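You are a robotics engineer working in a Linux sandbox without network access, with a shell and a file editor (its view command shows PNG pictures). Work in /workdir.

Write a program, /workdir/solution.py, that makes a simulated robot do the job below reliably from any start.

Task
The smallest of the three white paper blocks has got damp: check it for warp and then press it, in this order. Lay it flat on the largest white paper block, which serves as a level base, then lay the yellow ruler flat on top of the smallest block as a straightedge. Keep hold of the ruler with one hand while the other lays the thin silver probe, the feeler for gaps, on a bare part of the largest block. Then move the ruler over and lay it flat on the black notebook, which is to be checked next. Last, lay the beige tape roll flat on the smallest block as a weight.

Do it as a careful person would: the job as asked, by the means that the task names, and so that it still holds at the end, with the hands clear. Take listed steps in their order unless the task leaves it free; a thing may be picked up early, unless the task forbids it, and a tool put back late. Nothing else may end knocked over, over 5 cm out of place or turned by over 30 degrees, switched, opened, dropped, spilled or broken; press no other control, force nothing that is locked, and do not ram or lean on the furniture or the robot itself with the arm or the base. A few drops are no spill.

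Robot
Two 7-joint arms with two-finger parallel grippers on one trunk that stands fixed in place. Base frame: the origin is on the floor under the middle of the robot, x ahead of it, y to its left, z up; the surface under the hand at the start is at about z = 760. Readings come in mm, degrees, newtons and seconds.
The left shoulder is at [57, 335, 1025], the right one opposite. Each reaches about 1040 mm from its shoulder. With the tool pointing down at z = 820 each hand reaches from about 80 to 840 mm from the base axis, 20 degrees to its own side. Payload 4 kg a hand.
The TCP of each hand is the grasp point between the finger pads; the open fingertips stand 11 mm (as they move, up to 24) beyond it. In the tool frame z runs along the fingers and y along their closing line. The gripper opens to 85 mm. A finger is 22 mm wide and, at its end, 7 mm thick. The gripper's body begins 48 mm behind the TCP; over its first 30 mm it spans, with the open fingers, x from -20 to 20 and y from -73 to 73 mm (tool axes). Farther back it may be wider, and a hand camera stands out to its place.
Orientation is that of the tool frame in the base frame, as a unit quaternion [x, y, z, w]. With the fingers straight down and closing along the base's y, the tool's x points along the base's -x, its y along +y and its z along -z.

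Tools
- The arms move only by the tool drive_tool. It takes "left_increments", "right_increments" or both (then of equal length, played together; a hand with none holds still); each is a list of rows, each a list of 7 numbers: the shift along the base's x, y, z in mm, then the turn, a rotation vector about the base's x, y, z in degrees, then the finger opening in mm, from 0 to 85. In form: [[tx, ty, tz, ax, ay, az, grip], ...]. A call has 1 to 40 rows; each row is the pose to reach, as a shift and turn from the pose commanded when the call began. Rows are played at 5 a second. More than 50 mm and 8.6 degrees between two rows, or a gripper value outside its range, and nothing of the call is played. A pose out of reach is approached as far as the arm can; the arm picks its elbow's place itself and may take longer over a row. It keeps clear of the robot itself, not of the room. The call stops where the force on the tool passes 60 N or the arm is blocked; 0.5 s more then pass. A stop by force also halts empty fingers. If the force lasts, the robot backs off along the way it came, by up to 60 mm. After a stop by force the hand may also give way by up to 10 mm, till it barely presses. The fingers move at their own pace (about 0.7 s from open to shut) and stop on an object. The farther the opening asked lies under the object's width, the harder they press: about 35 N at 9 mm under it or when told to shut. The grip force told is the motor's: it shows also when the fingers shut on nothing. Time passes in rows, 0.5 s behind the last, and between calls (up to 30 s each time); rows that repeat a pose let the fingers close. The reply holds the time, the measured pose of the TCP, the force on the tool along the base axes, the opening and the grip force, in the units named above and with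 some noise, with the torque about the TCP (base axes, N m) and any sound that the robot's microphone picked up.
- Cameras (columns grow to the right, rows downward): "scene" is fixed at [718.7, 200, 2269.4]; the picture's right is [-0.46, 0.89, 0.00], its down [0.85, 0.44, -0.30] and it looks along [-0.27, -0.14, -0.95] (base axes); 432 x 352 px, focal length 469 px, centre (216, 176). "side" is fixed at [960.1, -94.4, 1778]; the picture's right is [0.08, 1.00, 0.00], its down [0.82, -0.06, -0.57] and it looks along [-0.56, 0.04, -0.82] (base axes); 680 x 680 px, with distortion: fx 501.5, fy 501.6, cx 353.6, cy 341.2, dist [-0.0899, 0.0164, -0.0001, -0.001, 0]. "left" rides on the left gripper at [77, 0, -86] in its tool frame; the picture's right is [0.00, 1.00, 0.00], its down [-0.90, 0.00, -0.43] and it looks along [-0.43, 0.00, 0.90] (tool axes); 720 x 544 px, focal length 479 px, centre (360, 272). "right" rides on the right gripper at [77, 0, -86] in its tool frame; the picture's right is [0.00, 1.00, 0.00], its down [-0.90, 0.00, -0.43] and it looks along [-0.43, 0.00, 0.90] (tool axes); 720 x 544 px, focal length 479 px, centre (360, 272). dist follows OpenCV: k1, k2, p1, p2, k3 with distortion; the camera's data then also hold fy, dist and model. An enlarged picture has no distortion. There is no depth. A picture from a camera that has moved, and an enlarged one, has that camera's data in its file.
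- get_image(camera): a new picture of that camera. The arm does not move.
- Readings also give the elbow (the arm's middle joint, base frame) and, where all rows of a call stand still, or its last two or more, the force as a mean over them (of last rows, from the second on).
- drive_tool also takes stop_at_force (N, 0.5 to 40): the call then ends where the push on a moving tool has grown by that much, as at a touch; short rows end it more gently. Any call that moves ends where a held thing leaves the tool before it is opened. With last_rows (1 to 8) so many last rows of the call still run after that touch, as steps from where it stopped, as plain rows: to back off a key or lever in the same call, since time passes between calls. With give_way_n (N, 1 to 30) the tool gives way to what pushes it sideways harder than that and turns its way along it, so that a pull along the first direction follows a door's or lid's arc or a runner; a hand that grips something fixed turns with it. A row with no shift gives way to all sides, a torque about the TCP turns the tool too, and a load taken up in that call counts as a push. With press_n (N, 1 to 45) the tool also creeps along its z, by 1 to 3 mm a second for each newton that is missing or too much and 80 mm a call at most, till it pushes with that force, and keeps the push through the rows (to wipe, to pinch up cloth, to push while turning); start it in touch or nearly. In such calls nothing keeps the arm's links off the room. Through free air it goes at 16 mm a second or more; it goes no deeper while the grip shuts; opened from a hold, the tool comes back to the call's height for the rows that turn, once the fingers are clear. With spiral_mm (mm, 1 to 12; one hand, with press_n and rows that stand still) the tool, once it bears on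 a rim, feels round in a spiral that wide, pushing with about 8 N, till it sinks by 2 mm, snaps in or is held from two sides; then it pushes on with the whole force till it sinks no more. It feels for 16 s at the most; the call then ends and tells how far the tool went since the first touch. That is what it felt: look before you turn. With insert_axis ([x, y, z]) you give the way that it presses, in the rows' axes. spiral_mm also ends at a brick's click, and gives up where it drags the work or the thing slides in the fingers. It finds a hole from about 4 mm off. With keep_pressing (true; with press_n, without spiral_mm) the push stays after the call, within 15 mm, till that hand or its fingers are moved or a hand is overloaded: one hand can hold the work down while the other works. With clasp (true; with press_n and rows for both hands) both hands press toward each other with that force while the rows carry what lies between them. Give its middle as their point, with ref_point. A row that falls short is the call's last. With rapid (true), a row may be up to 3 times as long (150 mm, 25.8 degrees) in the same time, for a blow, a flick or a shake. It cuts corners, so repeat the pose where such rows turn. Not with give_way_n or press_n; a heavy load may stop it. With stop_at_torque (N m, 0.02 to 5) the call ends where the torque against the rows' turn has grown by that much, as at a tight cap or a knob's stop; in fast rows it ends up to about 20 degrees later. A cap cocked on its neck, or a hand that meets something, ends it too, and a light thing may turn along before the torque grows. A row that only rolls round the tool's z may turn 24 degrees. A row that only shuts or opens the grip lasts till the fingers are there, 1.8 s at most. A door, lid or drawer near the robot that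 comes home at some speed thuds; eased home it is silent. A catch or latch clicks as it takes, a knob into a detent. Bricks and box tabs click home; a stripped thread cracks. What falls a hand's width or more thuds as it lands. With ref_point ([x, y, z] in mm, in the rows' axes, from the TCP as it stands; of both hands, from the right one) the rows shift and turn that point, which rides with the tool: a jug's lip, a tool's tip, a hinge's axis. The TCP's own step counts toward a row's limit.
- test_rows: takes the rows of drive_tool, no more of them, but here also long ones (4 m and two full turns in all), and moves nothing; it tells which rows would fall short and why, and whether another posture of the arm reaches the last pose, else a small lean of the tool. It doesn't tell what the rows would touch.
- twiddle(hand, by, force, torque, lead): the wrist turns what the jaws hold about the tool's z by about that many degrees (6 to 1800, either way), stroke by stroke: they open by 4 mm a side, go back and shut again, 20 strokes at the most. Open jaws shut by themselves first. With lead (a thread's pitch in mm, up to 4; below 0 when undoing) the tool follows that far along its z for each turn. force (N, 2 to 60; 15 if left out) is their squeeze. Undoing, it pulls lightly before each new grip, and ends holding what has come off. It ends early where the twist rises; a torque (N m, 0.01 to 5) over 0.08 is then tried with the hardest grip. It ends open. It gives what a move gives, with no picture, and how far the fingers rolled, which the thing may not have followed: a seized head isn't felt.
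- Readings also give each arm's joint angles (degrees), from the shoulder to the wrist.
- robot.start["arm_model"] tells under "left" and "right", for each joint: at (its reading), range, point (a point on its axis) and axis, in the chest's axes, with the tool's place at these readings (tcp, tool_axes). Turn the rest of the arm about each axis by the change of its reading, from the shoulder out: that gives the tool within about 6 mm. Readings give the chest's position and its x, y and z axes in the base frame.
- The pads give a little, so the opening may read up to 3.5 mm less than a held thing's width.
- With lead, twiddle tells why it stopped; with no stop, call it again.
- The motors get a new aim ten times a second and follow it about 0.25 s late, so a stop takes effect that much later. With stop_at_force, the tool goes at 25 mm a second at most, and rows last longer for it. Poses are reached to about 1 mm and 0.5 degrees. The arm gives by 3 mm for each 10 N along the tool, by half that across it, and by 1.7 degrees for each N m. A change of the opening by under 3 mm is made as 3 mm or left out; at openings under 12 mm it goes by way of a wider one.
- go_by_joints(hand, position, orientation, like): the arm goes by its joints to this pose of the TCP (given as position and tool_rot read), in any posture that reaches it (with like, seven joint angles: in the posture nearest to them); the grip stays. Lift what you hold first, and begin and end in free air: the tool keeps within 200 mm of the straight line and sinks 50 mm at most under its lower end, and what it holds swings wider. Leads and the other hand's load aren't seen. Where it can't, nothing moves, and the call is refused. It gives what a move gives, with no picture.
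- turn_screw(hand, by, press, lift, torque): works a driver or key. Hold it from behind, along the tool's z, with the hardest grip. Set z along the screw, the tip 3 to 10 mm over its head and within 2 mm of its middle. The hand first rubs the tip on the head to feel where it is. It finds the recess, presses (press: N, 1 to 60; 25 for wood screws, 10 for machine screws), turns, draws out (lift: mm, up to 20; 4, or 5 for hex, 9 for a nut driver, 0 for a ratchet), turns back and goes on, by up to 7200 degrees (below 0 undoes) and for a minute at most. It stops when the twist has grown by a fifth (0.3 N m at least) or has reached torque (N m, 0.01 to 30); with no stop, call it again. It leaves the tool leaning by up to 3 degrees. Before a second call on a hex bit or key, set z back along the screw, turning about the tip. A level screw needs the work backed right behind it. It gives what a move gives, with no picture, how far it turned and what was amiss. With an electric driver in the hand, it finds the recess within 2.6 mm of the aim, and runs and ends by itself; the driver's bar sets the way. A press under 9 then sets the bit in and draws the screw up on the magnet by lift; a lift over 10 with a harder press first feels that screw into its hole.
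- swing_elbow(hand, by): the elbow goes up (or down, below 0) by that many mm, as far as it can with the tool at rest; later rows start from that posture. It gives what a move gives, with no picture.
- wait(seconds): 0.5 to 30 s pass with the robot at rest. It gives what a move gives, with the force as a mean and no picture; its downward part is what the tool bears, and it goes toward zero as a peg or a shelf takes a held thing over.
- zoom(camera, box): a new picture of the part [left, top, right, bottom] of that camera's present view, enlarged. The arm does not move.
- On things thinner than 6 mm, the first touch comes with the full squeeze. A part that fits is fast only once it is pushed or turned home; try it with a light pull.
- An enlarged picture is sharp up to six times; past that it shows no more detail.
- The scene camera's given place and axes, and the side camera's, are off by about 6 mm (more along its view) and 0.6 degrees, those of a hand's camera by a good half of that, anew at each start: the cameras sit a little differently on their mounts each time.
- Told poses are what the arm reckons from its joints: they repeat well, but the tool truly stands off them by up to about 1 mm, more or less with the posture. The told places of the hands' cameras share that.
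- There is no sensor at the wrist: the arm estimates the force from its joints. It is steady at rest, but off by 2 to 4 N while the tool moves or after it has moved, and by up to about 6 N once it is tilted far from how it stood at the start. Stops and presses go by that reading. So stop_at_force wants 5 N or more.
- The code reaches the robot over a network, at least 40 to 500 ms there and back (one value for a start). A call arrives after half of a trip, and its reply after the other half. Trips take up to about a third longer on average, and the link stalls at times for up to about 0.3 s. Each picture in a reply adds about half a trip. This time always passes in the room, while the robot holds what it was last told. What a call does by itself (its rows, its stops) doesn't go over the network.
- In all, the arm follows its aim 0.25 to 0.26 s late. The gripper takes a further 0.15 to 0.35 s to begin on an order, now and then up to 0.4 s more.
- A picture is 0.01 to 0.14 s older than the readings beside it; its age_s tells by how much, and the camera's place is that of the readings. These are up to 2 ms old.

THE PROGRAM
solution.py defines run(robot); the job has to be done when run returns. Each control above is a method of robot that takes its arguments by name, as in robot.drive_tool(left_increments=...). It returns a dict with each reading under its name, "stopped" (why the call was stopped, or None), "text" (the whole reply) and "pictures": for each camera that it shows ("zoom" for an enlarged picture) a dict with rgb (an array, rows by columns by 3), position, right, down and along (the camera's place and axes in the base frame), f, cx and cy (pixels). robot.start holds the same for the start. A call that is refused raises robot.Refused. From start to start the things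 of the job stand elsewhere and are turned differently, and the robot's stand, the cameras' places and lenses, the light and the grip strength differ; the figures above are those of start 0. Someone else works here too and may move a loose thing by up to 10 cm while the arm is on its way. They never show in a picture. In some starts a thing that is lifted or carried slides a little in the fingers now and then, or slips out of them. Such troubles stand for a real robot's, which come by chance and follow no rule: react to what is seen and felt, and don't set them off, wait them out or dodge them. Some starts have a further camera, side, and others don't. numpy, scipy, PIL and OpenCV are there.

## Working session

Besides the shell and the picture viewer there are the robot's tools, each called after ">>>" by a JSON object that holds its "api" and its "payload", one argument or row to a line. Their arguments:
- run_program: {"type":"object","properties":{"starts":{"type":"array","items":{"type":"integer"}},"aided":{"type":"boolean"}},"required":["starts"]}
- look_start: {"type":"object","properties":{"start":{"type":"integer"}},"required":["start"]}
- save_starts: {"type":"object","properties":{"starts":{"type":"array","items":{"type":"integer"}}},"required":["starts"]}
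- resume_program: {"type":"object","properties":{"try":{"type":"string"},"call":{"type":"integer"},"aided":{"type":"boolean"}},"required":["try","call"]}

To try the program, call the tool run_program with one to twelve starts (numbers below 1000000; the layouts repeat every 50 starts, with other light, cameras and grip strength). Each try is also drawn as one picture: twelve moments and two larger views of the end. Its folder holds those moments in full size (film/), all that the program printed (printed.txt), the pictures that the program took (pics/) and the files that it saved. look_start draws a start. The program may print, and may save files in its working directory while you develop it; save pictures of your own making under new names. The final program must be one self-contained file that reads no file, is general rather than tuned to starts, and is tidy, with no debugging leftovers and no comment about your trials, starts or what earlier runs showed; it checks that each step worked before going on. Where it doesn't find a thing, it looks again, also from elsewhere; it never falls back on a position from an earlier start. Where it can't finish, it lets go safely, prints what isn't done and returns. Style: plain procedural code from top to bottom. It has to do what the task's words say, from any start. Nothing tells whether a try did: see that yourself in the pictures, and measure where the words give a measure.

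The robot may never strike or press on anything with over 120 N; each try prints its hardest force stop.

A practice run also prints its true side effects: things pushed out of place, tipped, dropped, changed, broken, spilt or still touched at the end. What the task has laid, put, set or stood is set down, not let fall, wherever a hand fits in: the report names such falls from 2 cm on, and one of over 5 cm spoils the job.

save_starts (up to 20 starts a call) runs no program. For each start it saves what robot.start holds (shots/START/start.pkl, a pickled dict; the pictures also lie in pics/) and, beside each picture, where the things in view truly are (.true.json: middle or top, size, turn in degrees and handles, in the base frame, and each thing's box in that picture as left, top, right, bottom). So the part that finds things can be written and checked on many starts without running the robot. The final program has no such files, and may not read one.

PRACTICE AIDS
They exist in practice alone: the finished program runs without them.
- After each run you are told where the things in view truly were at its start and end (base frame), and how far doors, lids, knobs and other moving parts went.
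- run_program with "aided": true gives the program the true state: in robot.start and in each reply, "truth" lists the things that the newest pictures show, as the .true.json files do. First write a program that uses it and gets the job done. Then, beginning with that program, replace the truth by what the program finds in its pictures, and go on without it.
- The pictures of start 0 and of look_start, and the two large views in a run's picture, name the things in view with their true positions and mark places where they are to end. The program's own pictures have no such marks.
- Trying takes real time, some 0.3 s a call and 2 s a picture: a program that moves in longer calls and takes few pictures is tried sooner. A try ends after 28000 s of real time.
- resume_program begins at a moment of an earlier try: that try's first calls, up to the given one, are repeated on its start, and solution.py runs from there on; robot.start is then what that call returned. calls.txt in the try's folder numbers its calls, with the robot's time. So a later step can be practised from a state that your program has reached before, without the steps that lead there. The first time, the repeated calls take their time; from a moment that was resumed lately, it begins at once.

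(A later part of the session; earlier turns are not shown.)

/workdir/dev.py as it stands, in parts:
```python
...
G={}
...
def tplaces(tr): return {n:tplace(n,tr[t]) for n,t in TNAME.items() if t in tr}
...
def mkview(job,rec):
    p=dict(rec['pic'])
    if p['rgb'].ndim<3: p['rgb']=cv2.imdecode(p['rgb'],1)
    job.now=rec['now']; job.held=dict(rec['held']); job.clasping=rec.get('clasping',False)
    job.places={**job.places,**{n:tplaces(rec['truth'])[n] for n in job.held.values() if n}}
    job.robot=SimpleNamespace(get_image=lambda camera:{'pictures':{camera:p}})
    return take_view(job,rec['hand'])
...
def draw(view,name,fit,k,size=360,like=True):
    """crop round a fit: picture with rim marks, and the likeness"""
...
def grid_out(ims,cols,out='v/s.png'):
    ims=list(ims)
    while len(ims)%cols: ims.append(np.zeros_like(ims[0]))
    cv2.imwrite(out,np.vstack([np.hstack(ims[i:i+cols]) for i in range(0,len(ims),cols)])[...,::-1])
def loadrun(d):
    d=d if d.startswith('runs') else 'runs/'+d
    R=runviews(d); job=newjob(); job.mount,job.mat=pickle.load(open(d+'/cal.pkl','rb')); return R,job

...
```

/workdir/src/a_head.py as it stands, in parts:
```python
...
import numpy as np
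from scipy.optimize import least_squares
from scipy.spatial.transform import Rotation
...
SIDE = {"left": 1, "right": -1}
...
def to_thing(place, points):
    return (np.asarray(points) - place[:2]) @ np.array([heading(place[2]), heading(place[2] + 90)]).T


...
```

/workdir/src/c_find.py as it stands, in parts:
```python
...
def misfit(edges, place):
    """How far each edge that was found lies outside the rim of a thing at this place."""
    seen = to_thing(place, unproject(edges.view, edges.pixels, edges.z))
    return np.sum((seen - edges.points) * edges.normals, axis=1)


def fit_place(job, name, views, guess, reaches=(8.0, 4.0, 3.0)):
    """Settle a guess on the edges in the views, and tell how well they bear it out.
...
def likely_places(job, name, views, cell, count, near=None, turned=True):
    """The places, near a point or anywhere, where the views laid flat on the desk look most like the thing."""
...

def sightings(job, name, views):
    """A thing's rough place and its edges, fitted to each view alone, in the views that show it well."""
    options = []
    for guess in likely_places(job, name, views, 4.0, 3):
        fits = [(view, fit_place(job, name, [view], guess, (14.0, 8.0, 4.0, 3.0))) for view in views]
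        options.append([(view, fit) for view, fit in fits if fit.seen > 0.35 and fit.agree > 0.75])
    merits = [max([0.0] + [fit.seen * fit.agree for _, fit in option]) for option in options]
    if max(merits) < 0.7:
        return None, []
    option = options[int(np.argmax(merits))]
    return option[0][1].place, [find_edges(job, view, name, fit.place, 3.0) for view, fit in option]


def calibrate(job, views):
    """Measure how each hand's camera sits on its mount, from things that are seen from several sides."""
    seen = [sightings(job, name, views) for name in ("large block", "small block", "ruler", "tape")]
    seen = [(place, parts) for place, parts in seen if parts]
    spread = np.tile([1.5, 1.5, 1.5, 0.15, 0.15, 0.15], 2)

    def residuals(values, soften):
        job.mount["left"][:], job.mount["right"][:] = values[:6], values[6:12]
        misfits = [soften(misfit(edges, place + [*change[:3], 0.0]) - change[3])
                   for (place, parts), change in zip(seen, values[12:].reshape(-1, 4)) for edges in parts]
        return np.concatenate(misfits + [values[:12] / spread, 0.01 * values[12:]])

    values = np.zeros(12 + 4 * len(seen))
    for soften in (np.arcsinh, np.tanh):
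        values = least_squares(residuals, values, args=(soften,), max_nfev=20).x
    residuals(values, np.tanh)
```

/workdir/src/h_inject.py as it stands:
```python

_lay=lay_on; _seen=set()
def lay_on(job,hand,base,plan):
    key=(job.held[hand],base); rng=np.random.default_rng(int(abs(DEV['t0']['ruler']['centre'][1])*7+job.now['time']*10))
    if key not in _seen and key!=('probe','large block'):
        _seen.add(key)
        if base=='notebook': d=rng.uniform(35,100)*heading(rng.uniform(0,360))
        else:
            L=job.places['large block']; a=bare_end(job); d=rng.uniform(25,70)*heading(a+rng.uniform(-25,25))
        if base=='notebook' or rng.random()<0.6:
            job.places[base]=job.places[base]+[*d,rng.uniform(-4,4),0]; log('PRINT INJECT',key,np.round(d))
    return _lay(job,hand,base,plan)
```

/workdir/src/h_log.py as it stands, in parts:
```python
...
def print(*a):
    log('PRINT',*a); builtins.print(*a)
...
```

```bash
cd /workdir; cut -c1-220 runs/015_start59/log.txt | head -60; echo; cut -c1-220 runs/014_start59/log.txt | head -24; cat t_one.py t_cand.py vv.py
```

```text
survey
    1 t2.8 survey |l [379.5, 149.8, 1129.8] y-10 F[-0.5, -1.6, -1.0] g85.2 j154 |r [380.8, -150.5, 1129.3] y10 F[0.5, -0.3, -0.1] g85.2 j144 
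    view 0 left survey None
    view 1 right survey None
    4 t5.1 survey |l [470.3, 150.1, 900.0] y30 F[-0.8, -0.8, 0.6] g85.2 j113 |r [469.8, -149.5, 900.8] y-30 F[-0.8, 0.6, 0.0] g85.2 j101 
    view 2 left survey None
    view 3 right survey None
    7 t8.2 survey |l [479.6, 190.4, 1130.5] y90 F[-0.7, -1.0, -0.6] g85.2 j68 |r [479.8, -190.3, 1129.8] y-90 F[-0.5, -0.4, 0.4] g85.2 j61 
    view 4 left survey None
    view 5 right survey None
    10 t12.3 survey |l [381.1, 519.4, 1130.2] y25 F[-1.5, -0.8, -0.3] g85.2 j175 |r [380.2, -519.9, 1129.8] y-25 F[1.3, 0.1, 0.6] g85.2 j161 
    view 6 left survey None
    view 7 right survey None
calibrate
   mounts [-0.9  1.1  3.9 -0.  -0.3  0. ] [ 2.7  1.8 -6.3 -0.   0.2 -0. ] cpu 3.5
   recognise large block False None ERR None cpu 2.1 seen 0.81 agree 0.74 worst 0.55 pin 1 at [755.0, 455.0, 3.0, 760.0]
   recognise small block True [426.2, -180.3, 98.7, 760.0] ERR [0.2, -1.3, -0.3, 0.0] cpu 1.2 seen 1.00 agree 0.94 worst 0.73 pin 1 at [426.0, -180.0, 99.0, 760.0]
   recognise notebook True [422.4, 462.0, 80.8, 760.0] ERR [3.4, 3.0, -0.2, 0.0] cpu 1.7 seen 1.00 agree 0.98 worst 0.98 pin 1 at [422.0, 462.0, 81.0, 760.0]
   recognise ruler True [494.2, 283.1, 173.7, 760.0] ERR [-0.8, 3.1, -0.3, 0.4] cpu 2.1 seen 1.00 agree 0.93 worst 0.91 pin 1 at [494.0, 283.0, 174.0, 760.0]
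   recognise probe True [488.6, -360.7, 3.9, 760.0] ERR [0.5, -1.2, -0.1, -0.4] cpu 5.1 seen 1.00 agree 0.97 worst 0.96 pin 0 at [489.0, -361.0, 4.0, 760.0]
   recognise tape True [515.5, -517.0, 0.0, 760.0] ERR [-0.5, -1.0, 0.0, 0.4] cpu 1.0 seen 1.00 agree 0.89 worst 0.66 pin 1 at [516.0, -517.0, 0.0, 760.0]
find left large block
    13 t32.8 find |l [655.9, 429.4, 1103.6] y19 F[0.3, -0.4, -0.6] g85.2 j161 
    view 8 left find large block
   recognise large block False None ERR None cpu 0.6 seen 0.70 agree 0.74 worst 0.56 pin 1 at [629.0, 449.0, 3.0, 760.0]
    15 t36.8 find |l [664.4, 394.6, 1104.7] y100 F[0.5, -1.3, -2.6] g85.2 j80 
    view 9 left find large block
   recognise large block False None ERR None cpu 0.6 seen 0.76 agree 0.59 worst 0.30 pin 1 at [718.0, 414.0, 93.0, 760.0]
   recognise large block False None ERR None cpu 0.7 seen 1.00 agree 0.58 worst 0.00 pin 1 at [626.0, 449.0, 3.0, 760.0]
    17 t40.6 find |l [677.3, 445.0, 973.5] y51 F[-0.2, -2.4, 0.0] g85.2 j126 
    view 10 left find large block
   recognise large block False None ERR None cpu 0.6 seen 0.69 agree 0.71 worst 0.00 pin 1 at [629.0, 449.0, 3.0, 760.0]
   recognise large block False None ERR None cpu 0.8 seen 1.00 agree 0.63 worst 0.00 pin 1 at [628.0, 449.0, 3.0, 760.0]
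    19 t44.0 find |l [723.3, 436.7, 973.1] y19 F[-0.7, -1.7, -2.5] g85.2 j162 
    view 11 left find large block
   recognise large block False None ERR None cpu 0.6 seen 0.51 agree 0.93 worst 0.81 pin 1 at [630.0, 449.0, 3.0, 760.0]
   recognise large block False None ERR None cpu 0.9 seen 1.00 agree 0.69 worst 0.00 pin 1 at [629.0, 449.0, 3.0, 760.0]
survey
    21 t48.4 survey |l [449.4, 149.8, 1130.2] y-10 F[-1.4, -2.2, -0.5] g85.2 j145 |r [450.6, -148.9, 1130.4] y10 F[1.1, -0.1, 0.6] g85.2 j140 
    view 12 left survey large block
    view 13 right survey large block
    24 t51.0 survey |l [540.3, 150.4, 899.7] y30 F[-1.3, -2.1, -1.1] g85.2 j106 |r [539.7, -151.2, 899.4] y-30 F[0.1, 0.5, 0.9] g85.2 j101 
    view 14 left survey large block
    view 15 right survey large block
    27 t54.2 survey |l [550.0, 189.5, 1131.4] y90 F[-0.2, -1.4, -0.7] g85.2 j65 |r [549.7, -190.2, 1131.2] y-90 F[0.2, -0.4, 0.9] g85.2 j61 
    view 16 left survey large block
    view 17 right survey large block
    30 t57.4 survey |l [449.6, 521.3, 1130.0] y25 F[-0.8, -1.5, -1.1] g85.2 j168 |r [450.2, -520.0, 1129.7] y-25 F[0.6, -0.2, 0.7] g85.2 j162 
    view 18 left survey large block
    view 19 right survey large block
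   recognise large block False None ERR None cpu 2.2 seen 0.70 agree 0.85 worst 0.56 pin 1 at [756.0, 456.0, 3.0, 760.0]
PRINT Stopped: the large block is not to be found. Not done: lay the small block on the large one; hold the ruler on it and lay the probe; lay the ruler on the notebook; lay the tape on the small block.
give_up
    33 t61.7 park |l [440.3, 458.8, 979.3] y45 F[1.8, -1.3, -2.7] g85.2 j140 
    34 t63.2 park |r [439.3, -459.4, 979.4] y-45 F[1.2, 1.1, 1.0] g85.2 j133 

survey
    1 t2.8 survey |l [379.5, 149.8, 1129.8] y-10 F[-0.5, -1.6, -1.0] g85.2 j154 |r [380.8, -150.5, 1129.3] y10 F[0.5, -0.3, -0.1] g85.2 j144 
    view 0 left survey None
    view 1 right survey None
    4 t7.7 survey |l [480.6, 190.0, 1129.9] y90 F[-0.2, -1.0, -0.2] g85.2 j67 |r [478.9, -189.3, 1131.2] y-90 F[-0.2, 0.4, 0.5] g85.2 j60 
    view 2 left survey None
    view 3 right survey None
    7 t11.0 survey |l [379.6, 520.8, 1130.4] y25 F[-0.4, -1.8, -0.7] g85.2 j174 |r [379.5, -520.6, 1129.3] y-25 F[0.5, 1.3, 1.5] g85.2 j158 
    view 4 left survey None
    view 5 right survey None
calibrate
   mounts [-3.  -1.4  2.9 -0.2 -0.2 -0.3] [ 1.6  2.5 -9.7 -0.   0.5 -0.3] cpu 3.1
   recognise large block True [459.8, 30.0, 177.8, 760.0] ERR [-1.2, 1.0, 0.8, 0.0] cpu 2.0 seen 1.00 agree 0.99 worst 0.97 pin 1 at [460.0, 30.0, 178.0, 760.0]
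   recognise small block True [426.3, -179.6, 98.9, 760.0] ERR [0.3, -0.6, -0.1, 0.0] cpu 1.1 seen 1.00 agree 0.97 worst 0.91 pin 1 at [426.0, -180.0, 99.0, 760.0]
   recognise notebook True [421.3, 460.6, 80.5, 760.0] ERR [2.3, 1.6, -0.5, 0.0] cpu 1.7 seen 1.00 agree 0.98 worst 0.97 pin 1 at [421.0, 461.0, 81.0, 760.0]
   recognise ruler True [493.0, 281.9, 174.1, 760.0] ERR [-2.0, 1.9, 0.1, 0.4] cpu 2.0 seen 1.00 agree 0.96 worst 0.95 pin 1 at [493.0, 282.0, 174.0, 760.0]
   recognise probe True [490.1, -361.2, 4.3, 760.0] ERR [2.0, -1.6, 0.3, -0.4] cpu 4.8 seen 1.00 agree 0.85 worst 0.78 pin 0 at [490.0, -361.0, 4.0, 760.0]
   recognise tape False None ERR None cpu 0.6 seen 1.00 agree 0.23 worst 0.06 pin 1 at [664.0, 612.0, 0.0, 760.0]
find left tape
    10 t29.5 find |l [611.8, 577.2, 1104.2] y35 F[-0.9, -1.2, -0.9] g85.2 j161 
    view 6 left find tape
   recognise tape False None ERR None cpu 0.2 seen 0.71 agree 0.22 worst 0.04 pin 0 at [845.0, 486.0, 0.0, 760.0]
    12 t33.0 find |l [628.8, 544.5, 1103.5] y114 F[0.4, 0.3, 0.0] g85.2 j81 
    view 7 left find tape
import sys,pickle
from dev import *
# t_one.py rundir [callidx...]: list failed calls or draw them
d='runs/'+sys.argv[1]; R,job=loadrun(d); C=pickle.load(open(d+'/calls.pkl','rb'))
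if len(sys.argv)==2:
    for i,c in enumerate(C):
        if not c['ok']: print(i,c['fn'],c['name'],c['views'],c['args'],c['kw'])
else:
    ims=[]
    for i in map(int,sys.argv[2:]):
        c=C[i]; job.places={k:v.copy() for k,v in c['before'].items()}; V=[mkview(job,R[k]) for k in c['views']]; job.places={k:v.copy() for k,v in c['before'].items()}
        ok=(confirm if c['fn']=='confirm' else recognise)(job,c['name'],V,*c['args'],**c['kw']); f=max(FITS,key=lambda fit: fit.agree ** 2 * min(fit.seen, 0.8))
        print(i,ok,np.round(f.place,1),np.round(tplaces(c['truth'])[c['name']],1),f.seen,f.agree,f.worst)
        ims+=[draw(v,c['name'],f,k,size=380) for k,v in enumerate(V)][:4]
    grid_out(ims,2)
import sys,pickle
from dev import *
d='runs/'+sys.argv[1]; R,job=loadrun(d); C=pickle.load(open(d+'/calls.pkl','rb')); c=C[int(sys.argv[2])]
job.places={k:v.copy() for k,v in c['before'].items()}; V=[mkview(job,R[k]) for k in c['views']]; job.places={k:v.copy() for k,v in c['before'].items()}
print(recognise(job,c['name'],V,*c['args'],**c['kw']),np.round(tplaces(c['truth'])[c['name']],1))
for f in FITS: print(np.round(f.place,1),f'{f.seen:.2f} {f.agree:.2f} {f.worst:.2f}',f.pinned)
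import pickle,sys,cv2,numpy as np,glob
def rgb(v): return cv2.imdecode(v['pic']['rgb'],1)
def sheet(ims,cols,out,scale=1.0):
    ims=[cv2.resize(i,None,fx=scale,fy=scale,interpolation=cv2.INTER_AREA) if scale!=1 else i for i in ims]
    while len(ims)%cols: ims.append(np.zeros_like(ims[0]))
    cv2.imwrite(out,np.vstack([np.hstack(ims[i:i+cols]) for i in range(0,len(ims),cols)])[...,::-1])
if __name__=='__main__':
    d='runs/'+sys.argv[1]; V=pickle.load(open(d+'/views.pkl','rb'))
    if len(sys.argv)==2:
        for i,v in enumerate(V): print(i,v['hand'],v['who'],v['subject'],v['held'])
    else:
        idx=[int(a) for a in sys.argv[3:]]; ims=[]
        for i in idx:
            im=rgb(V[i]).copy(); cv2.putText(im,f"{i} {V[i]['subject']}",(5,25),0,0.8,(255,0,255),2); ims.append(im)
        sheet(ims,min(len(ims),3 if len(ims)>4 else 2),'v/s.png',float(sys.argv[2]))
```

```bash
cd /workdir; sed -n 72,112p runs/015_start70/log.txt | cut -c1-220; ls runs/015_start70
```

```text
        >> stirring probe [344.0, -384.0, 764.0] 92.0 tilt 3
    41 t82.2 try_pinch |r [343.5, -407.3, 818.8] y-88 F[0.4, -0.9, 0.6] g6.5 j77 
        >> stirring probe [343.0, -384.0, 799.0] 92.0 tilt 3
  -> try_pinch True
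    42 t83.9 park |r [379.6, -518.3, 819.9] y-88 F[0.4, -1.1, -0.3] g6.5 j94 
        >> stirring probe [379.0, -495.0, 800.0] 92.0 tilt 2
pick_up left ruler
   grip ruler mid [24.  0.] turn 0.0 open 46.0 free 3.0
try_pinch left ruler
    43 t86.0 try_pinch |l [510.0, 372.5, 845.6] y90 F[0.3, 1.7, 1.4] g46.4 j69 
    view 17 left still_there ruler
   confirm ruler True [511.1, 346.9, 90.1, 760.0] ERR [1.1, -3.1, 0.1, 0.4] cpu 0.0 seen 0.68 agree 1.00 worst 1.00 pin 1 at [511.0, 347.0, 90.0, 760.0]
    45 t87.3 try_pinch |l [511.1, 371.4, 818.1] y90 F[-1.4, 0.0, -1.1] g46.4 j67 
    46 t90.0 touch_down |l [512.1, 370.8, 794.2] y90 F[0.5, -1.2, 0.4] g46.4 j67 stopped in row 10 (left hand): touch
    47 t91.2 touch_down |l [512.0, 371.2, 794.3] y90 F[-0.3, 2.0, 1.1] g46.8 j66 stopped in row 3 (left hand): touch
PRINT The fingers met something beside the ruler.
  -> try_pinch False
    48 t92.7 pick_up |l [511.3, 371.4, 846.9] y90 F[0.8, 1.0, 0.0] g46.4 j69 
find left ruler
    49 t95.7 find |l [459.5, 336.8, 1103.6] y11 F[0.3, 0.9, -0.1] g85.1 j146 
    view 18 left find ruler
   recognise ruler True [510.0, 348.7, 90.3, 760.0] ERR [0.0, -1.3, 0.3, 0.4] cpu 0.7 seen 1.00 agree 1.00 worst 1.00 pin 1 at [510.0, 349.0, 90.0, 760.0]
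   grip ruler mid [24.  0.] turn 0.0 open 46.0 free 3.0
try_pinch left ruler
    51 t99.9 try_pinch |l [510.4, 371.5, 845.4] y90 F[-1.5, 1.4, 0.0] g46.4 j70 
    view 19 left still_there ruler
   confirm ruler True [510.6, 346.9, 90.1, 760.0] ERR [0.6, -3.1, 0.1, 0.4] cpu 0.0 seen 0.68 agree 1.00 worst 1.00 pin 1 at [511.0, 347.0, 90.0, 760.0]
    53 t101.2 try_pinch |l [510.2, 371.5, 818.2] y90 F[1.3, 1.2, -1.0] g46.4 j68 
    54 t104.0 touch_down |l [510.8, 371.4, 794.1] y90 F[0.3, 1.5, 0.0] g46.4 j67 stopped in row 11 (left hand): touch
    55 t105.2 touch_down |l [510.5, 371.4, 794.3] y90 F[0.2, 2.4, 3.5] g46.4 j66 stopped in row 3 (left hand): touch
PRINT The fingers met something beside the ruler.
  -> try_pinch False
    56 t106.6 pick_up |l [510.8, 371.8, 846.5] y90 F[-0.7, 0.4, -1.9] g46.4 j70 
find left ruler
    57 t109.8 find |l [458.7, 336.7, 1104.6] y11 F[-0.1, 0.4, 0.6] g85.1 j147 
    view 20 left find ruler
   recognise ruler True [510.7, 348.6, 90.2, 760.0] ERR [0.7, -1.4, 0.2, 0.4] cpu 0.7 seen 1.00 agree 1.00 worst 0.99 pin 1 at [511.0, 349.0, 90.0, 760.0]
   grip ruler mid [24.  0.] turn 0.0 open 46.0 free 2.0
try_pinch left ruler
    59 t113.9 try_pinch |l [511.0, 372.6, 845.6] y90 F[1.2, 1.2, -2.5] g46.4 j71 
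    view 21 left still_there ruler
cal.pkl
calls.pkl
calls.txt
film
film.png
log.txt
pics
printed.txt
solution.py
views.pkl
```

```bash
cd /workdir; export OMP_NUM_THREADS=1; timeout 100 python3 vv.py 015_start70 1.0 17 18; cp v/s.png v/a.png; timeout 100 python3 vv.py 015_start59 0.6 0 1 2 3 4 5; cat dev.py; timeout 200 python3 t_cand.py 015_start59 0
```

```text
import pickle,glob,os,numpy as np,cv2,time
from types import SimpleNamespace
G={}
exec(''.join(open('src/'+f).read() for f in ('a_head.py','b_sight.py','c_find.py')),G)
globals().update({k:v for k,v in G.items() if not k.startswith('__')})
TNAME={'large block':'large paper block','small block':'postcard block','notebook':'notebook','ruler':'ruler','probe':'stirring probe','tape':'masking tape'}
def tplace(name,t):
    yaw=t['yaw']+(90 if name=='notebook' else 0); c=np.array(t['centre'][:2],float)
    if name=='probe': c=c-22*heading(yaw)
    return np.array([*c,yaw,t['centre'][2]-{'large block':5,'small block':5,'notebook':6,'ruler':1.4,'probe':3.4,'tape':12.4}[name]])
def tplaces(tr): return {n:tplace(n,tr[t]) for n,t in TNAME.items() if t in tr}
def newjob(): return SimpleNamespace(places={},hunch={},leniency=dict.fromkeys(SIZE,0),mount={h:np.zeros(6) for h in SIDE},held=dict.fromkeys(SIDE),clasping=False,clutter=np.ones(grid(MAP_BOX,1.0).shape[:2],np.uint8),mat=None)
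def mkview(job,rec):
    p=dict(rec['pic'])
    if p['rgb'].ndim<3: p['rgb']=cv2.imdecode(p['rgb'],1)
    job.now=rec['now']; job.held=dict(rec['held']); job.clasping=rec.get('clasping',False)
    job.places={**job.places,**{n:tplaces(rec['truth'])[n] for n in job.held.values() if n}}
    job.robot=SimpleNamespace(get_image=lambda camera:{'pictures':{camera:p}})
    return take_view(job,rec['hand'])
def shot(i):
    from common import load,truth
    s=load(i); return [dict(hand=h,pic=s['pictures'][h],now=s,held=dict.fromkeys(SIDE),truth=truth(i)) for h in SIDE]
def runviews(d): return pickle.load(open(d+'/views.pkl','rb'))
def draw(view,name,fit,k,size=360,like=True):
    """crop round a fit: picture with rim marks, and the likeness"""
    e=fit.edges[k]; pts,nr=rim(name); P=project(view,at_height(to_base(fit.place,pts),fit.place[3]+outline_height(name)))
    lo=np.clip(P.min(0)-25,0,[719,543]); hi=np.clip(P.max(0)+25,0,[720,544]); c=(lo+hi)/2; h=max((hi-lo).max()/2,30); s=size/(2*h)
    M=np.array([[s,0,size/2-s*c[0]],[0,s,size/2-s*c[1]]])
    im=cv2.warpAffine(view.rgb,M,(size,size)).astype(np.uint8); L=cv2.warpAffine(view.likeness[name.split()[-1]],M,(size,size)); L=cv2.cvtColor(cv2.normalize(L,None,0,255,cv2.NORM_MINMAX).astype(np.uint8),cv2.COLOR_GRAY2RGB)
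    for p,n,sh,a in zip(P,project(view,at_height(to_base(fit.place,pts+nr*3*h/150*(view.origin[2]-760)/450),fit.place[3]+outline_height(name))),fit.S[k],fit.A[k]):
        q=(M@[*n,1]).astype(int).tolist(); cv2.circle(im,q,1,(0,255,0) if a>0.5 else (255,0,0) if sh else (0,0,255),-1)
    return np.hstack([im,L]) if like else im
def grid_out(ims,cols,out='v/s.png'):
    ims=list(ims)
    while len(ims)%cols: ims.append(np.zeros_like(ims[0]))
    cv2.imwrite(out,np.vstack([np.hstack(ims[i:i+cols]) for i in range(0,len(ims),cols)])[...,::-1])
def loadrun(d):
    d=d if d.startswith('runs') else 'runs/'+d
    R=runviews(d); job=newjob(); job.mount,job.mat=pickle.load(open(d+'/cal.pkl','rb')); return R,job

_fit=G['fit_place']; FITS=[]
def fit_place(job,name,views,*a):
    f=_fit(job,name,views,*a); sl=SLACK.get(name,1.6); f.edges=[find_edges(job,v,name,f.place,sl+2.5) for v in views]
    f.S=np.array([e.shown for e in f.edges]); f.A=np.array([e.found&(np.abs(e.offset-np.clip(np.median(np.r_[e.offset[e.found],0]),-1.8,1.8))<sl) for e in f.edges]); f.score=0; f.swell=0
    FITS.append(f); job.fits=FITS; return f
G['fit_place']=fit_place
_rec=G['recognise']; _con=G['confirm']
def recognise(*a,**k): FITS.clear(); return _rec(*a,**k)
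def confirm(*a,**k): FITS.clear(); return _con(*a,**k)
False [461.  29.  -3. 760.]
[460.7  32.  177.4 760. ] 1.00 0.74 0.36 True
[755.4 455.4   2.9 760. ] 0.71 0.65 0.03 True
[743.1 789.9   7.7 760. ] 0.70 0.35 0.00 True
[402.5  34.6  -2.6 760. ] 1.00 0.46 0.03 True
[ 722.3 -509.3    0.   760. ] 0.73 0.35 0.03 True
[ 771.9 -507.5    0.   760. ] 0.72 0.43 0.00 False
[714.3 414.8  92.8 760. ] 0.85 0.49 0.08 True
[651.2 782.2   4.1 760. ] 0.70 0.30 0.00 True
```

View /workdir/v/a.png

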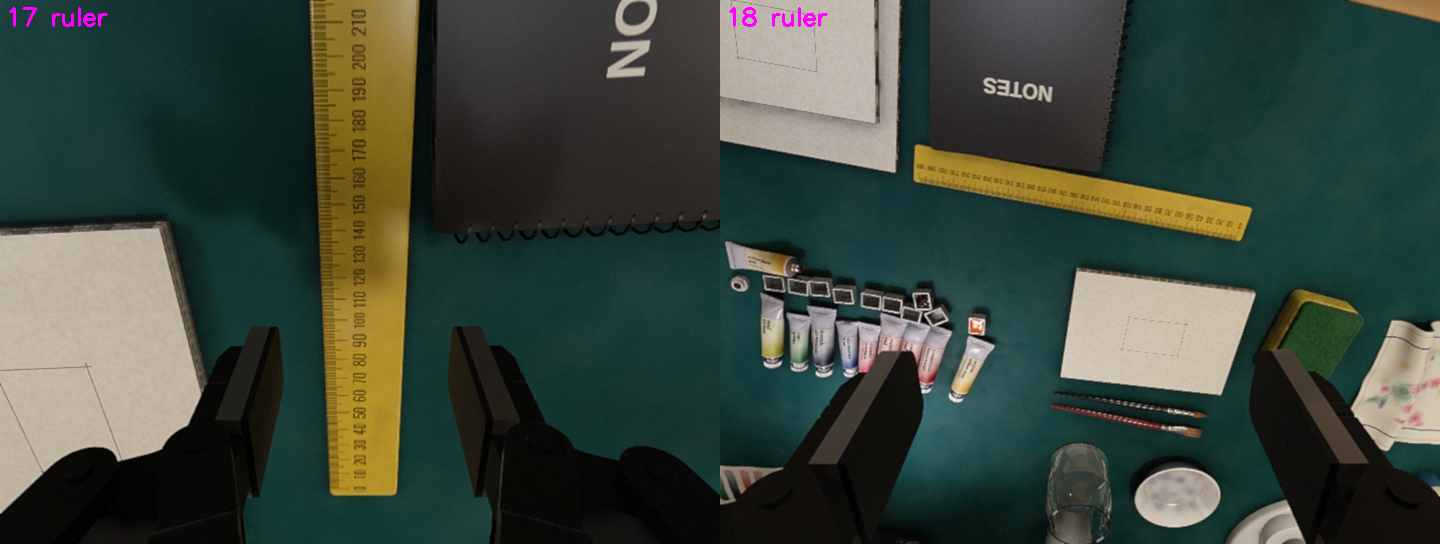

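View /workdir/v/s.png

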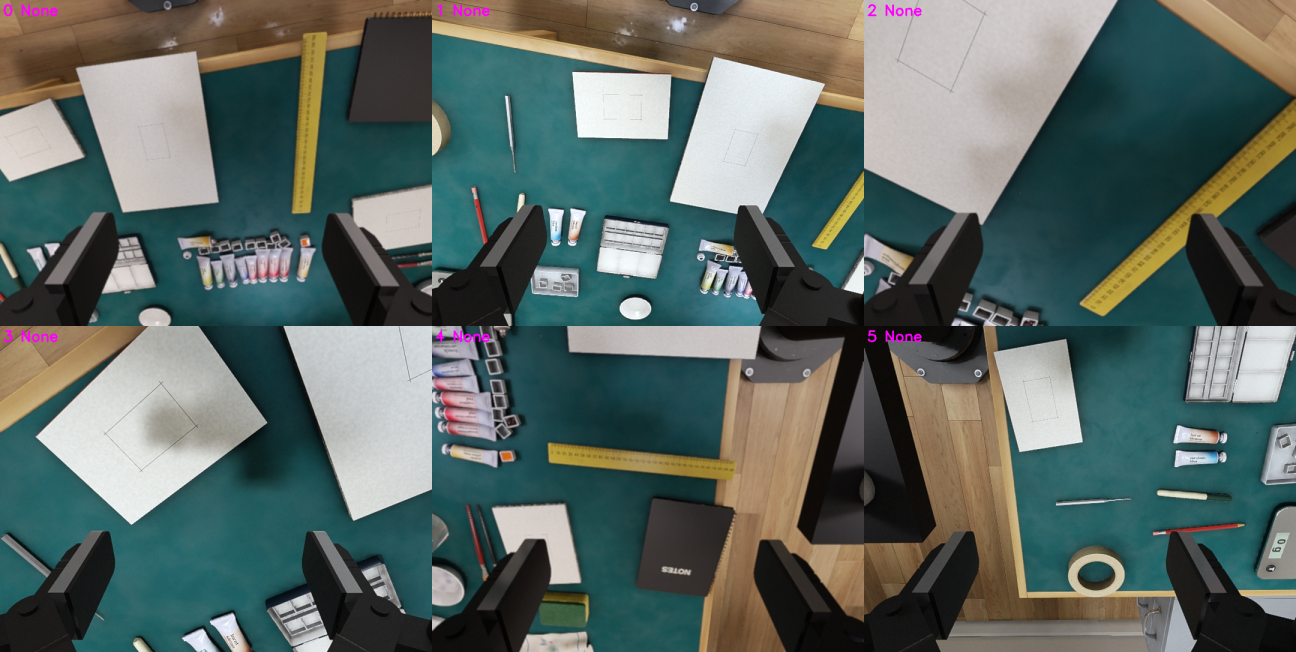

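```bash
cd /workdir; export OMP_NUM_THREADS=1; cat src/a_head.py src/b_sight.py src/c_find.py src/d_look.py src/e_job.py src/h_log.py src/h_inject.py | diff - runs/015_start59/solution.py; cat > t_tmp.py <<'E'
import sys,pickle
from dev import *
R,job=loadrun('015_start59'); V=[mkview(job,r) for r in R[:8]]; job.places={}
t=tplaces(R[0]['truth'])
for k,r in enumerate(R[:8]): print(k,np.round(tplaces(r['truth'])['large block'],1))
for k,v in enumerate(V):
    f=fit_place(job,'large block',[v],t['large block']); print(k,np.round(f.place,1),f'{f.seen:.2f} {f.agree:.2f} {f.worst:.2f}')
f=fit_place(job,'large block',V,t['large block']);print(np.round(f.place,1),f'{f.seen:.2f} {f.agree:.2f} {f.worst:.2f}')
grid_out([draw(v,'large block',f,k,size=330) for k,v in enumerate(V[:6])],2)
E
timeout 100 python3 t_tmp.py
```

```text
0 [461.  29.  -3. 760.]
1 [461.  29.  -3. 760.]
2 [461.  29.  -3. 760.]
3 [461.  29.  -3. 760.]
4 [461.  29.  -3. 760.]
5 [461.  29.  -3. 760.]
6 [461.  29.  -3. 760.]
7 [461.  29.  -3. 760.]
0 [460.6  32.   -2.6 760. ] 0.93 0.99 0.99
1 [460.7  26.8  -2.7 760. ] 0.81 1.00 0.99
2 [459.8  31.8  -2.5 760. ] 0.24 1.00 1.00
3 [460.6  27.   -2.6 760. ] 0.22 1.00 1.00
4 [456.9  32.4  -2.5 760. ] 0.37 1.00 0.99
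5 [461.  29.  -3. 760.] 0.00 0.00 1.00
6 [461.  29.  -3. 760.] 0.00 0.00 1.00
7 [461.  29.  -3. 760.] 0.00 0.00 1.00
[460.7  32.   -2.6 760. ] 1.00 0.74 0.36
```

View /workdir/v/s.png

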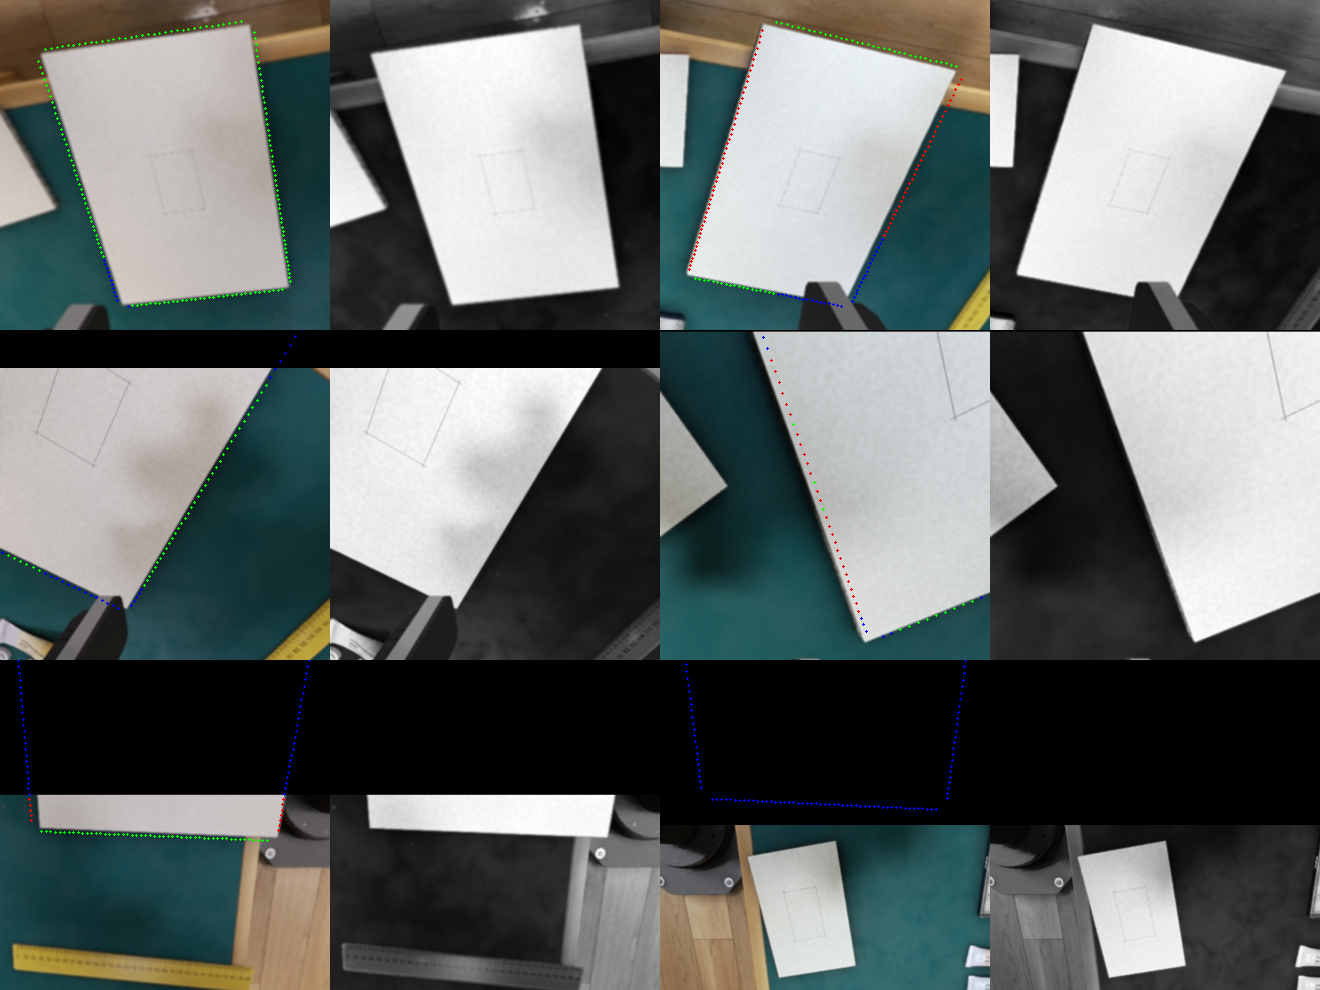

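```bash
cd /workdir; export OMP_NUM_THREADS=1; cat t_cal2.py t_survey.py; cat > t_tmp.py <<'E'
import sys,pickle
from dev import *
R,job=loadrun('015_start59'); job.mount={h:np.zeros(6) for h in SIDE}; V=[mkview(job,r) for r in R[:8]]; job.places={}
t=tplaces(R[0]['truth'])
for name in ("large block", "small block", "ruler", "tape"):
    print(name,np.round(t[name],1))
    for guess in likely_places(job, name, V, 4.0, 3):
        print('  ',np.round(guess,1))
        for k,v in enumerate(V):
            f=fit_place(job, name, [v], guess, (14.0, 8.0, 4.0, 3.0))
            if f.seen>0.1: print('      ',k,np.round(f.place,1),f'{f.seen:.2f} {f.agree:.2f} {f.worst:.2f}')
E
timeout 100 python3 t_tmp.py
```

```text
import sys
from t_conf import *
src=open('src/c_find.py').read(); src=src[src.index('def calibrate'):]
CASES=eval(sys.argv[1])
def one(d):
    R,job=loadrun(d); out=[]
    if R[6]['who'][-2]!='try_clasp' or np.linalg.norm(np.subtract(R[0]['truth']['postcard block']['centre'],R[7]['truth']['postcard block']['centre']))>2: return None
    tests=[]
    for i,r in enumerate(R):
        T=tplaces(r['truth']); n=r['subject']
        if len(T)==6 and r['who'][-2]=='try_pinch' and abs(T[n][3]-760)<1 and len([t for t in tests if t[1]==n])<1 and np.linalg.norm(r['places'][n][:2]-T[n][:2])<8: tests.append((i,n,T))
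    for n,sp in CASES:
        exec(src.replace('[1.5, 1.5, 1.5, 0.15, 0.15, 0.15]',str([sp[0]]*3+[sp[1]]*3)),G)
        job.places={}; job.mount={h:np.zeros(6) for h in SIDE}; V=[mkview(job,r) for r in R[:n]]
        G['calibrate'](job,V); del V; E=[]
        for i,m,T in tests:
            job.places={k:x.copy() for k,x in T.items()}; v=mkview(job,R[i]); job.places[m][3]=760; f=fit_place(job,m,[v],job.places[m]); e=to_thing(T[m],f.place[:2])
            E.append(np.linalg.norm(e)/1.4 if m=='tape' else abs(e[1])); FITS.clear()
        out.append(E)
    return out
with Pool(2,maxtasksperchild=1) as p: O=[o for o in p.map(one,sorted(glob.glob('runs/014_*')+glob.glob('runs/011_start5[02356]')),1) if o]
for i,c in enumerate(CASES):
    E=np.concatenate([o[i] for o in O]); print(c,len(E),'rms',np.sqrt((E**2).mean()).round(2),'max',np.sort(E)[-4:].round(1))
import sys
from dev import *
from multiprocessing import Pool
cv2.setNumThreads(1)
def err(n,p,t):
    e=p-t; e[2]=0 if n=='tape' else wrap(e[2],360 if n=='probe' else 180); return np.round(e[:3],1).tolist()
def one(d):
    R=runviews(d); job=newjob(); job.mount,job.mat=pickle.load(open(d+'/cal.pkl','rb')); ns=sum(1 for r in R[:8] if r['who'][-1]=='survey'); V=[mkview(job,r) for r in R[:ns]]
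    T=tplaces(R[ns-1]['truth']); out=[]; t1=time.process_time()
    for n in sys.argv[2:] or SIZE:
        ok=recognise(job,n,V)
        good=[f for f in job.fits if np.linalg.norm((f.place-T[n])[:2])<8 and abs(err(n,f.place,T[n])[2])<5]; bad=[f for f in job.fits if not any(f is g for g in good)]
        fm=lambda f:f"s{f.seen:.2f} a{f.agree:.2f} c{f.score:.2f}"
        out.append((n,f"{d[5:]:12s}{n:12s}{ok!s:6s}{fm(good[0]) if good else 'MISSED'} w{good[0].swell if good else 0:.1f} {err(n,job.places[n],T[n]) if ok else ''} | rival {fm(max(bad,key=lambda f:f.agree*min(f.seen,.8)))} | {fm(max(bad,key=lambda f:f.score))} {time.process_time()-t1:.1f}s")); t1=time.process_time()
    return out
if __name__=='__main__':
    with Pool(2) as p: O=sum(p.map(one,sorted(glob.glob('runs/'+sys.argv[1]))),[])
    for n in SIZE:
        for m,o in O:
            if m==n: print(o)
large block [461.  29.  -3. 760.]
   [458.   32.  176.9 760. ]
       0 [459.6  35.4 177.5 760. ] 0.94 0.99 0.97
       1 [460.4  20.1 177.2 760. ] 0.85 0.99 0.96
       2 [458.6  32.5 177.6 760. ] 0.24 1.00 1.00
       3 [454.6  22.4 177.3 760. ] 0.21 1.00 1.00
       4 [453.6  28.7 177.6 760. ] 0.36 1.00 0.99
   [750.  456.    3.8 760. ]
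       0 [754.5 456.2   2.5 760. ] 0.10 1.00 1.00
       4 [753.3 455.1   3.  760. ] 0.48 0.73 0.00
       6 [751.1 458.    2.8 760. ] 0.54 0.76 0.57
   [694.  828.   96.2 760. ]
       4 [703.9 819.5  93.  760. ] 0.17 0.72 0.43
       6 [687.2 829.2  94.1 760. ] 0.60 0.51 0.00
small block [ 426. -179.   99.  760.]
   [ 426. -184.  100.  760.]
       0 [ 424.5 -171.8   98.7  760. ] 0.68 1.00 1.00
       1 [ 426.  -183.8   98.6  760. ] 1.00 1.00 0.99
       3 [ 424.9 -181.7   98.5  760. ] 0.81 0.99 0.96
       5 [ 423.2 -180.1   98.5  760. ] 1.00 0.99 0.99
       7 [ 422.8 -188.2   98.2  760. ] 0.27 1.00 1.00
   [674.  468.   93.3 760. ]
       0 [676.4 468.1  92.5 760. ] 0.24 0.75 0.00
       4 [673.2 467.9  93.1 760. ] 0.40 0.89 0.00
       6 [671.8 470.1  92.8 760. ] 0.61 0.78 0.00
   [694.  492.    6.7 760. ]
       0 [698.2 484.5   2.5 760. ] 0.19 0.79 0.40
       4 [694.4 491.8   3.3 760. ] 0.31 0.86 0.00
       6 [693.2 493.8   3.  760. ] 0.55 0.89 0.00
ruler [495.  280.  174.  759.6]
   [494.  284.  173.1 760. ]
       0 [493.1 288.2 173.9 760. ] 0.90 0.94 0.92
       1 [494.  284.  173.1 760. ] 0.14 0.00 0.00
       2 [493.9 286.2 173.6 760. ] 0.55 1.00 1.00
       4 [487.6 281.8 173.6 760. ] 1.00 0.92 0.83
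       6 [491.6 284.5 174.  760. ] 0.85 1.00 1.00
   [514.  284.  173.1 760. ]
       0 [514.2 286.  173.9 760. ] 0.86 0.90 0.00
       1 [514.  284.  173.1 760. ] 0.14 0.00 0.00
       2 [514.  283.9 173.6 760. ] 0.59 0.89 0.00
       4 [513.5 278.9 173.6 760. ] 1.00 0.85 0.00
       6 [513.8 282.2 174.  760. ] 0.91 0.89 0.00
   [474.  288.  173.1 760. ]
       0 [474.2 290.3 173.9 760. ] 0.93 0.81 0.00
       1 [474.  288.  173.1 760. ] 0.14 0.00 0.00
       2 [474.  288.4 173.7 760. ] 0.49 0.91 0.00
       4 [487.6 281.8 173.6 760. ] 1.00 0.93 0.83
       6 [473.8 286.4 174.  760. ] 0.79 0.94 0.00
tape [ 516.  -516.   -33.   759.6]
   [ 510. -512.    0.  760.]
       1 [ 513.7 -516.4    0.   760. ] 0.18 1.00 1.00
       5 [ 510.9 -512.6    0.   760. ] 1.00 0.75 0.35
       7 [ 511.4 -520.4    0.   760. ] 1.00 0.96 0.91
   [ 830. -272.    0.  760.]
       1 [ 830.9 -279.5    0.   760. ] 0.41 0.19 0.00
       5 [ 840.8 -261.9    0.   760. ] 0.38 0.27 0.00
   [722. 408.   0. 760.]
       4 [719.3 417.1   0.  760. ] 0.11 0.65 0.65
```

```bash
cd /workdir; export OMP_NUM_THREADS=1; cat > t_tmp.py <<'E'
import sys,pickle
from dev import *
R,job=loadrun('015_start59'); job.mount={h:np.zeros(6) for h in SIDE}; V=[mkview(job,r) for r in R[:8]]; job.places={}
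t=tplaces(R[0]['truth'])
_ls=G['least_squares']
def ls(*a,**k):
    r=_ls(*a,**k)
    if len(r.x)>12: print(r.cost,r.nfev,r.status,np.round(r.x,1))
    return r
G['least_squares']=ls
_s=G['sightings']
def s(job,name,views):
    r=_s(job,name,views); print(name,r[0],[[v is e.view for v in V].index(True) for e in r[1]]); return r
G['sightings']=s
G['calibrate'](job,V)
for name in ("large block", "small block", "ruler", "tape"):
    print(name,np.round(t[name],1))
    for k,v in enumerate(V):
            f=fit_place(job, name, [v], t[name])
            if f.seen>0.1: print('      ',k,np.round(f.place,1),f'{f.seen:.2f} {f.agree:.2f} {f.worst:.2f}')
E
timeout 100 python3 t_tmp.py
```

```text
large block [459.63851433  35.38034172 177.47439371 760.        ] [0, 1, 4]
small block [ 424.50282347 -171.82496236   98.69237302  760.        ] [0, 1, 3, 5]
ruler [474.23483925 290.26995363 173.87420023 760.        ] [0, 2, 4, 6]
tape [ 510.88127261 -512.57931482    0.          760.        ] [5, 7]
241.54223134870963 20 0 [-2.  -0.2  3.  -0.  -0.3 -0.5  3.   3.4 -8.9  0.1  0.3 -0.1  0.3 -5.4
  0.3  0.8  2.  -7.8  0.1  0.6 18.9 -8.8  0.3 -0.1  5.7 -3.9 -3.3  0.7]
116.56572667448083 20 0 [-0.9  1.1  3.9 -0.  -0.3  0.   2.7  1.8 -6.3 -0.   0.2 -0.   1.1 -3.3
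 -0.   0.4  1.7 -8.4 -0.   0.2 17.1 -6.9 -0.2 -0.1  4.7 -4.4 -0.7  0.8]
large block [461.  29.  -3. 760.]
       0 [460.6  32.   -2.6 760. ] 0.94 0.99 0.99
       1 [460.6  26.8  -2.7 760. ] 0.85 1.00 0.99
       2 [459.8  31.8  -2.5 760. ] 0.24 1.00 1.00
       3 [460.6  27.   -2.6 760. ] 0.22 1.00 1.00
       4 [456.9  32.4  -2.5 760. ] 0.37 1.00 0.99
small block [ 426. -179.   99.  760.]
       0 [ 425.4 -174.5   98.6  760. ] 0.68 1.00 1.00
       1 [ 426.1 -180.3   98.7  760. ] 1.00 1.00 1.00
       3 [ 426.3 -180.4   98.8  760. ] 0.83 1.00 1.00
       5 [ 426.2 -180.1   98.6  760. ] 1.00 1.00 1.00
       7 [ 425.7 -180.5   98.3  760. ] 0.27 1.00 1.00
ruler [495.  280.  174.  759.6]
       0 [495.1 283.  173.7 760. ] 0.89 0.95 0.92
       1 [494.8 277.8 173.7 760. ] 0.20 1.00 1.00
       2 [494.6 283.  173.6 760. ] 0.54 1.00 1.00
       4 [491.3 283.4 173.6 760. ] 1.00 0.93 0.83
       6 [494.  283.1 173.8 760. ] 0.84 1.00 1.00
tape [ 516.  -516.   -33.   759.6]
       1 [ 515.4 -516.3  -33.   760. ] 0.19 1.00 1.00
       5 [ 515.8 -517.4  -33.   760. ] 1.00 0.78 0.53
       7 [ 515.5 -516.8  -33.   760. ] 1.00 0.99 0.98
```

```bash
cd /workdir; export OMP_NUM_THREADS=1; cp src/c_find.py old/c_find_15.py; python3 - <<'E'
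s=open('src/c_find.py').read()
i=s.index('def calibrate')
s=s[:i]+'''def calibrate(job, views):
    """Measure how each hand's camera sits on its mount, from things that are seen from several sides."""
    seen = [sightings(job, name, views) for name in ("large block", "small block", "ruler", "tape")]
    seen = [(place, parts) for place, parts in seen if parts]
    spread = np.tile([1.5, 1.5, 1.5, 0.15, 0.15, 0.15], 2)

    def misfits(values):
        job.mount["left"][:], job.mount["right"][:] = values[:6], values[6:12]
        return np.concatenate([[]] + [misfit(edges, place + [*change[:3], 0.0]) - change[3]
                                      for (place, parts), change in zip(seen, values[12:].reshape(-1, 4)) for edges in parts])

    def residuals(values, weights):
        return np.concatenate([weights * misfits(values), values[:12] / spread, 0.01 * values[12:]])

    values, weights = np.zeros(12 + 4 * len(seen)), 1.0
    for tolerance in (4.0, 3.0, 2.0, 1.5, 1.0, 1.0, 1.0):
        values = least_squares(residuals, values, args=(weights,), method="lm", max_nfev=3 * len(values)).x
        weights = 1.0 / (1.0 + (misfits(values) / tolerance) ** 2)
'''
open('src/c_find.py','w').write(s)
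E
cat > t_cal3.py <<'E'
import sys
from dev import *
from multiprocessing import Pool
cv2.setNumThreads(1)
def tail(f): s=open(f).read(); return s[s.index('def calibrate'):]
SRC=[tail('old/c_find_15.py'),tail('src/c_find.py')]
def one(d):
    R,job=loadrun(d); ns=sum(1 for r in R[:8] if r['who'][-1]=='survey'); out=[]
    tests=[]
    for i,r in enumerate(R):
        T=tplaces(r['truth']); n=r['subject']
        if len(T)==6 and r['who'][-2]=='try_pinch' and abs(T[n][3]-760)<1 and len([t for t in tests if t[1]==n])<1 and np.linalg.norm(r['places'][n][:2]-T[n][:2])<8: tests.append((i,n,T))
    for src in SRC:
        exec(src,G); t0=time.process_time()
        job.places={}; job.mount={h:np.zeros(6) for h in SIDE}; V=[mkview(job,r) for r in R[:ns]]
        G['calibrate'](job,V); t0=time.process_time()-t0; E=[]; D=[]
        for v,r in zip(V,R):
            T=tplaces(r['truth'])
            for n in ('large block','small block','ruler'):
                if n in T:
                    job.places={}; f=fit_place(job,n,[v],T[n])
                    if f.seen>0.6 and f.pinned: D.append(np.linalg.norm(f.place[:2]-T[n][:2]))
        del V
        for i,m,T in tests:
            job.places={k:x.copy() for k,x in T.items()}; v=mkview(job,R[i]); job.places[m][3]=760; f=fit_place(job,m,[v],job.places[m]); e=to_thing(T[m],f.place[:2])
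            E.append(np.linalg.norm(e)/1.4 if m=='tape' else abs(e[1])); FITS.clear()
        out.append((E,D,t0))
    print(d,*[f'| close {np.round(E,1)} far max {max(D):.1f} {t:.1f}s' for E,D,t in out],flush=True)
    return out
with Pool(2,maxtasksperchild=1) as p: O=p.map(one,sorted(sum([glob.glob('runs/'+g) for g in sys.argv[1:]],[])),1)
for i in range(len(SRC)):
    for k in (0,1):
        E=np.concatenate([o[i][k] for o in O]); print(i,('close','far')[k],len(E),'rms',np.sqrt((E**2).mean()).round(2),'max',np.sort(E)[-4:].round(1))
E
timeout 550 python3 t_cal3.py '015_*' '014_*'
```

```text
runs/014_start54 | close [1.4 1.2 0.6] far max 2.1 3.1s | close [1.4 1.2 0.6] far max 2.1 3.1s
runs/014_start51 | close [1.  0.  0.6] far max 2.1 3.2s | close [1.1 0.  0.6] far max 2.1 3.3s
runs/014_start57 | close [2.8 0.9 1.6] far max 2.8 3.4s | close [2.7 0.9 1.6] far max 2.8 3.3s
runs/014_start58 | close [0.2 2.8 0.3] far max 6.4 3.4s | close [0.  0.4 0.4] far max 4.0 3.3s
runs/014_start59 | close [1.1 0.3] far max 3.1 3.2s | close [1.  0.3] far max 3.1 3.2s
runs/014_start60 | close [1.2 0.4 0.8] far max 0.9 3.4s | close [1.2 0.4 0.8] far max 1.0 3.4s
runs/014_start62 | close [0.9 0.4 1.8] far max 1.5 3.2s | close [1.7 0.3 2. ] far max 1.4 3.4s
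runs/014_start61 | close [0.6 1.1 0.8] far max 2.3 3.6s | close [0.1 0.8 0.7] far max 1.9 3.8s
runs/014_start63 | close [1.3 1.  0.7] far max 1.9 3.3s | close [1.3 1.  0.7] far max 1.9 3.2s
runs/014_start64 | close [0.1 1.7 0.9] far max 2.0 3.3s | close [0.1 1.7 0.9] far max 2.0 3.5s
runs/015_start59 | close [] far max 5.0 4.1s | close [] far max 3.2 4.5s
runs/015_start65 | close [1.6 0.7 0.7] far max 3.3 4.3s | close [1.6 0.7 0.7] far max 3.3 4.7s
runs/015_start66 | close [0.5 0.6] far max 1.7 4.4s | close [0.4 0.6] far max 1.6 4.7s
runs/015_start67 | close [1.8 0.3 0.7] far max 1.9 4.4s | close [1.8 0.3 0.8] far max 1.9 4.2s
runs/015_start68 | close [0.7 0.9 1.5] far max 1.6 3.9s | close [0.7 0.9 1.5] far max 1.6 3.7s
runs/015_start69 | close [1.1 1.  0.8] far max 1.7 3.8s | close [1.  1.  0.8] far max 1.7 3.7s
runs/015_start70 | close [2.4 1.1] far max 1.9 3.9s | close [2.5 1. ] far max 2.0 4.4s
runs/015_start71 | close [0.4 0.  1.3] far max 2.1 3.9s | close [0.5 0.1 1.3] far max 2.0 3.9s
0 close 48 rms 1.15 max [1.8 2.4 2.8 2.8]
0 far 138 rms 1.73 max [4.8 5.  5.6 6.4]
1 close 48 rms 1.1 max [1.8 2.  2.5 2.7]
1 far 138 rms 1.51 max [3.3 3.6 4.  4. ]
```

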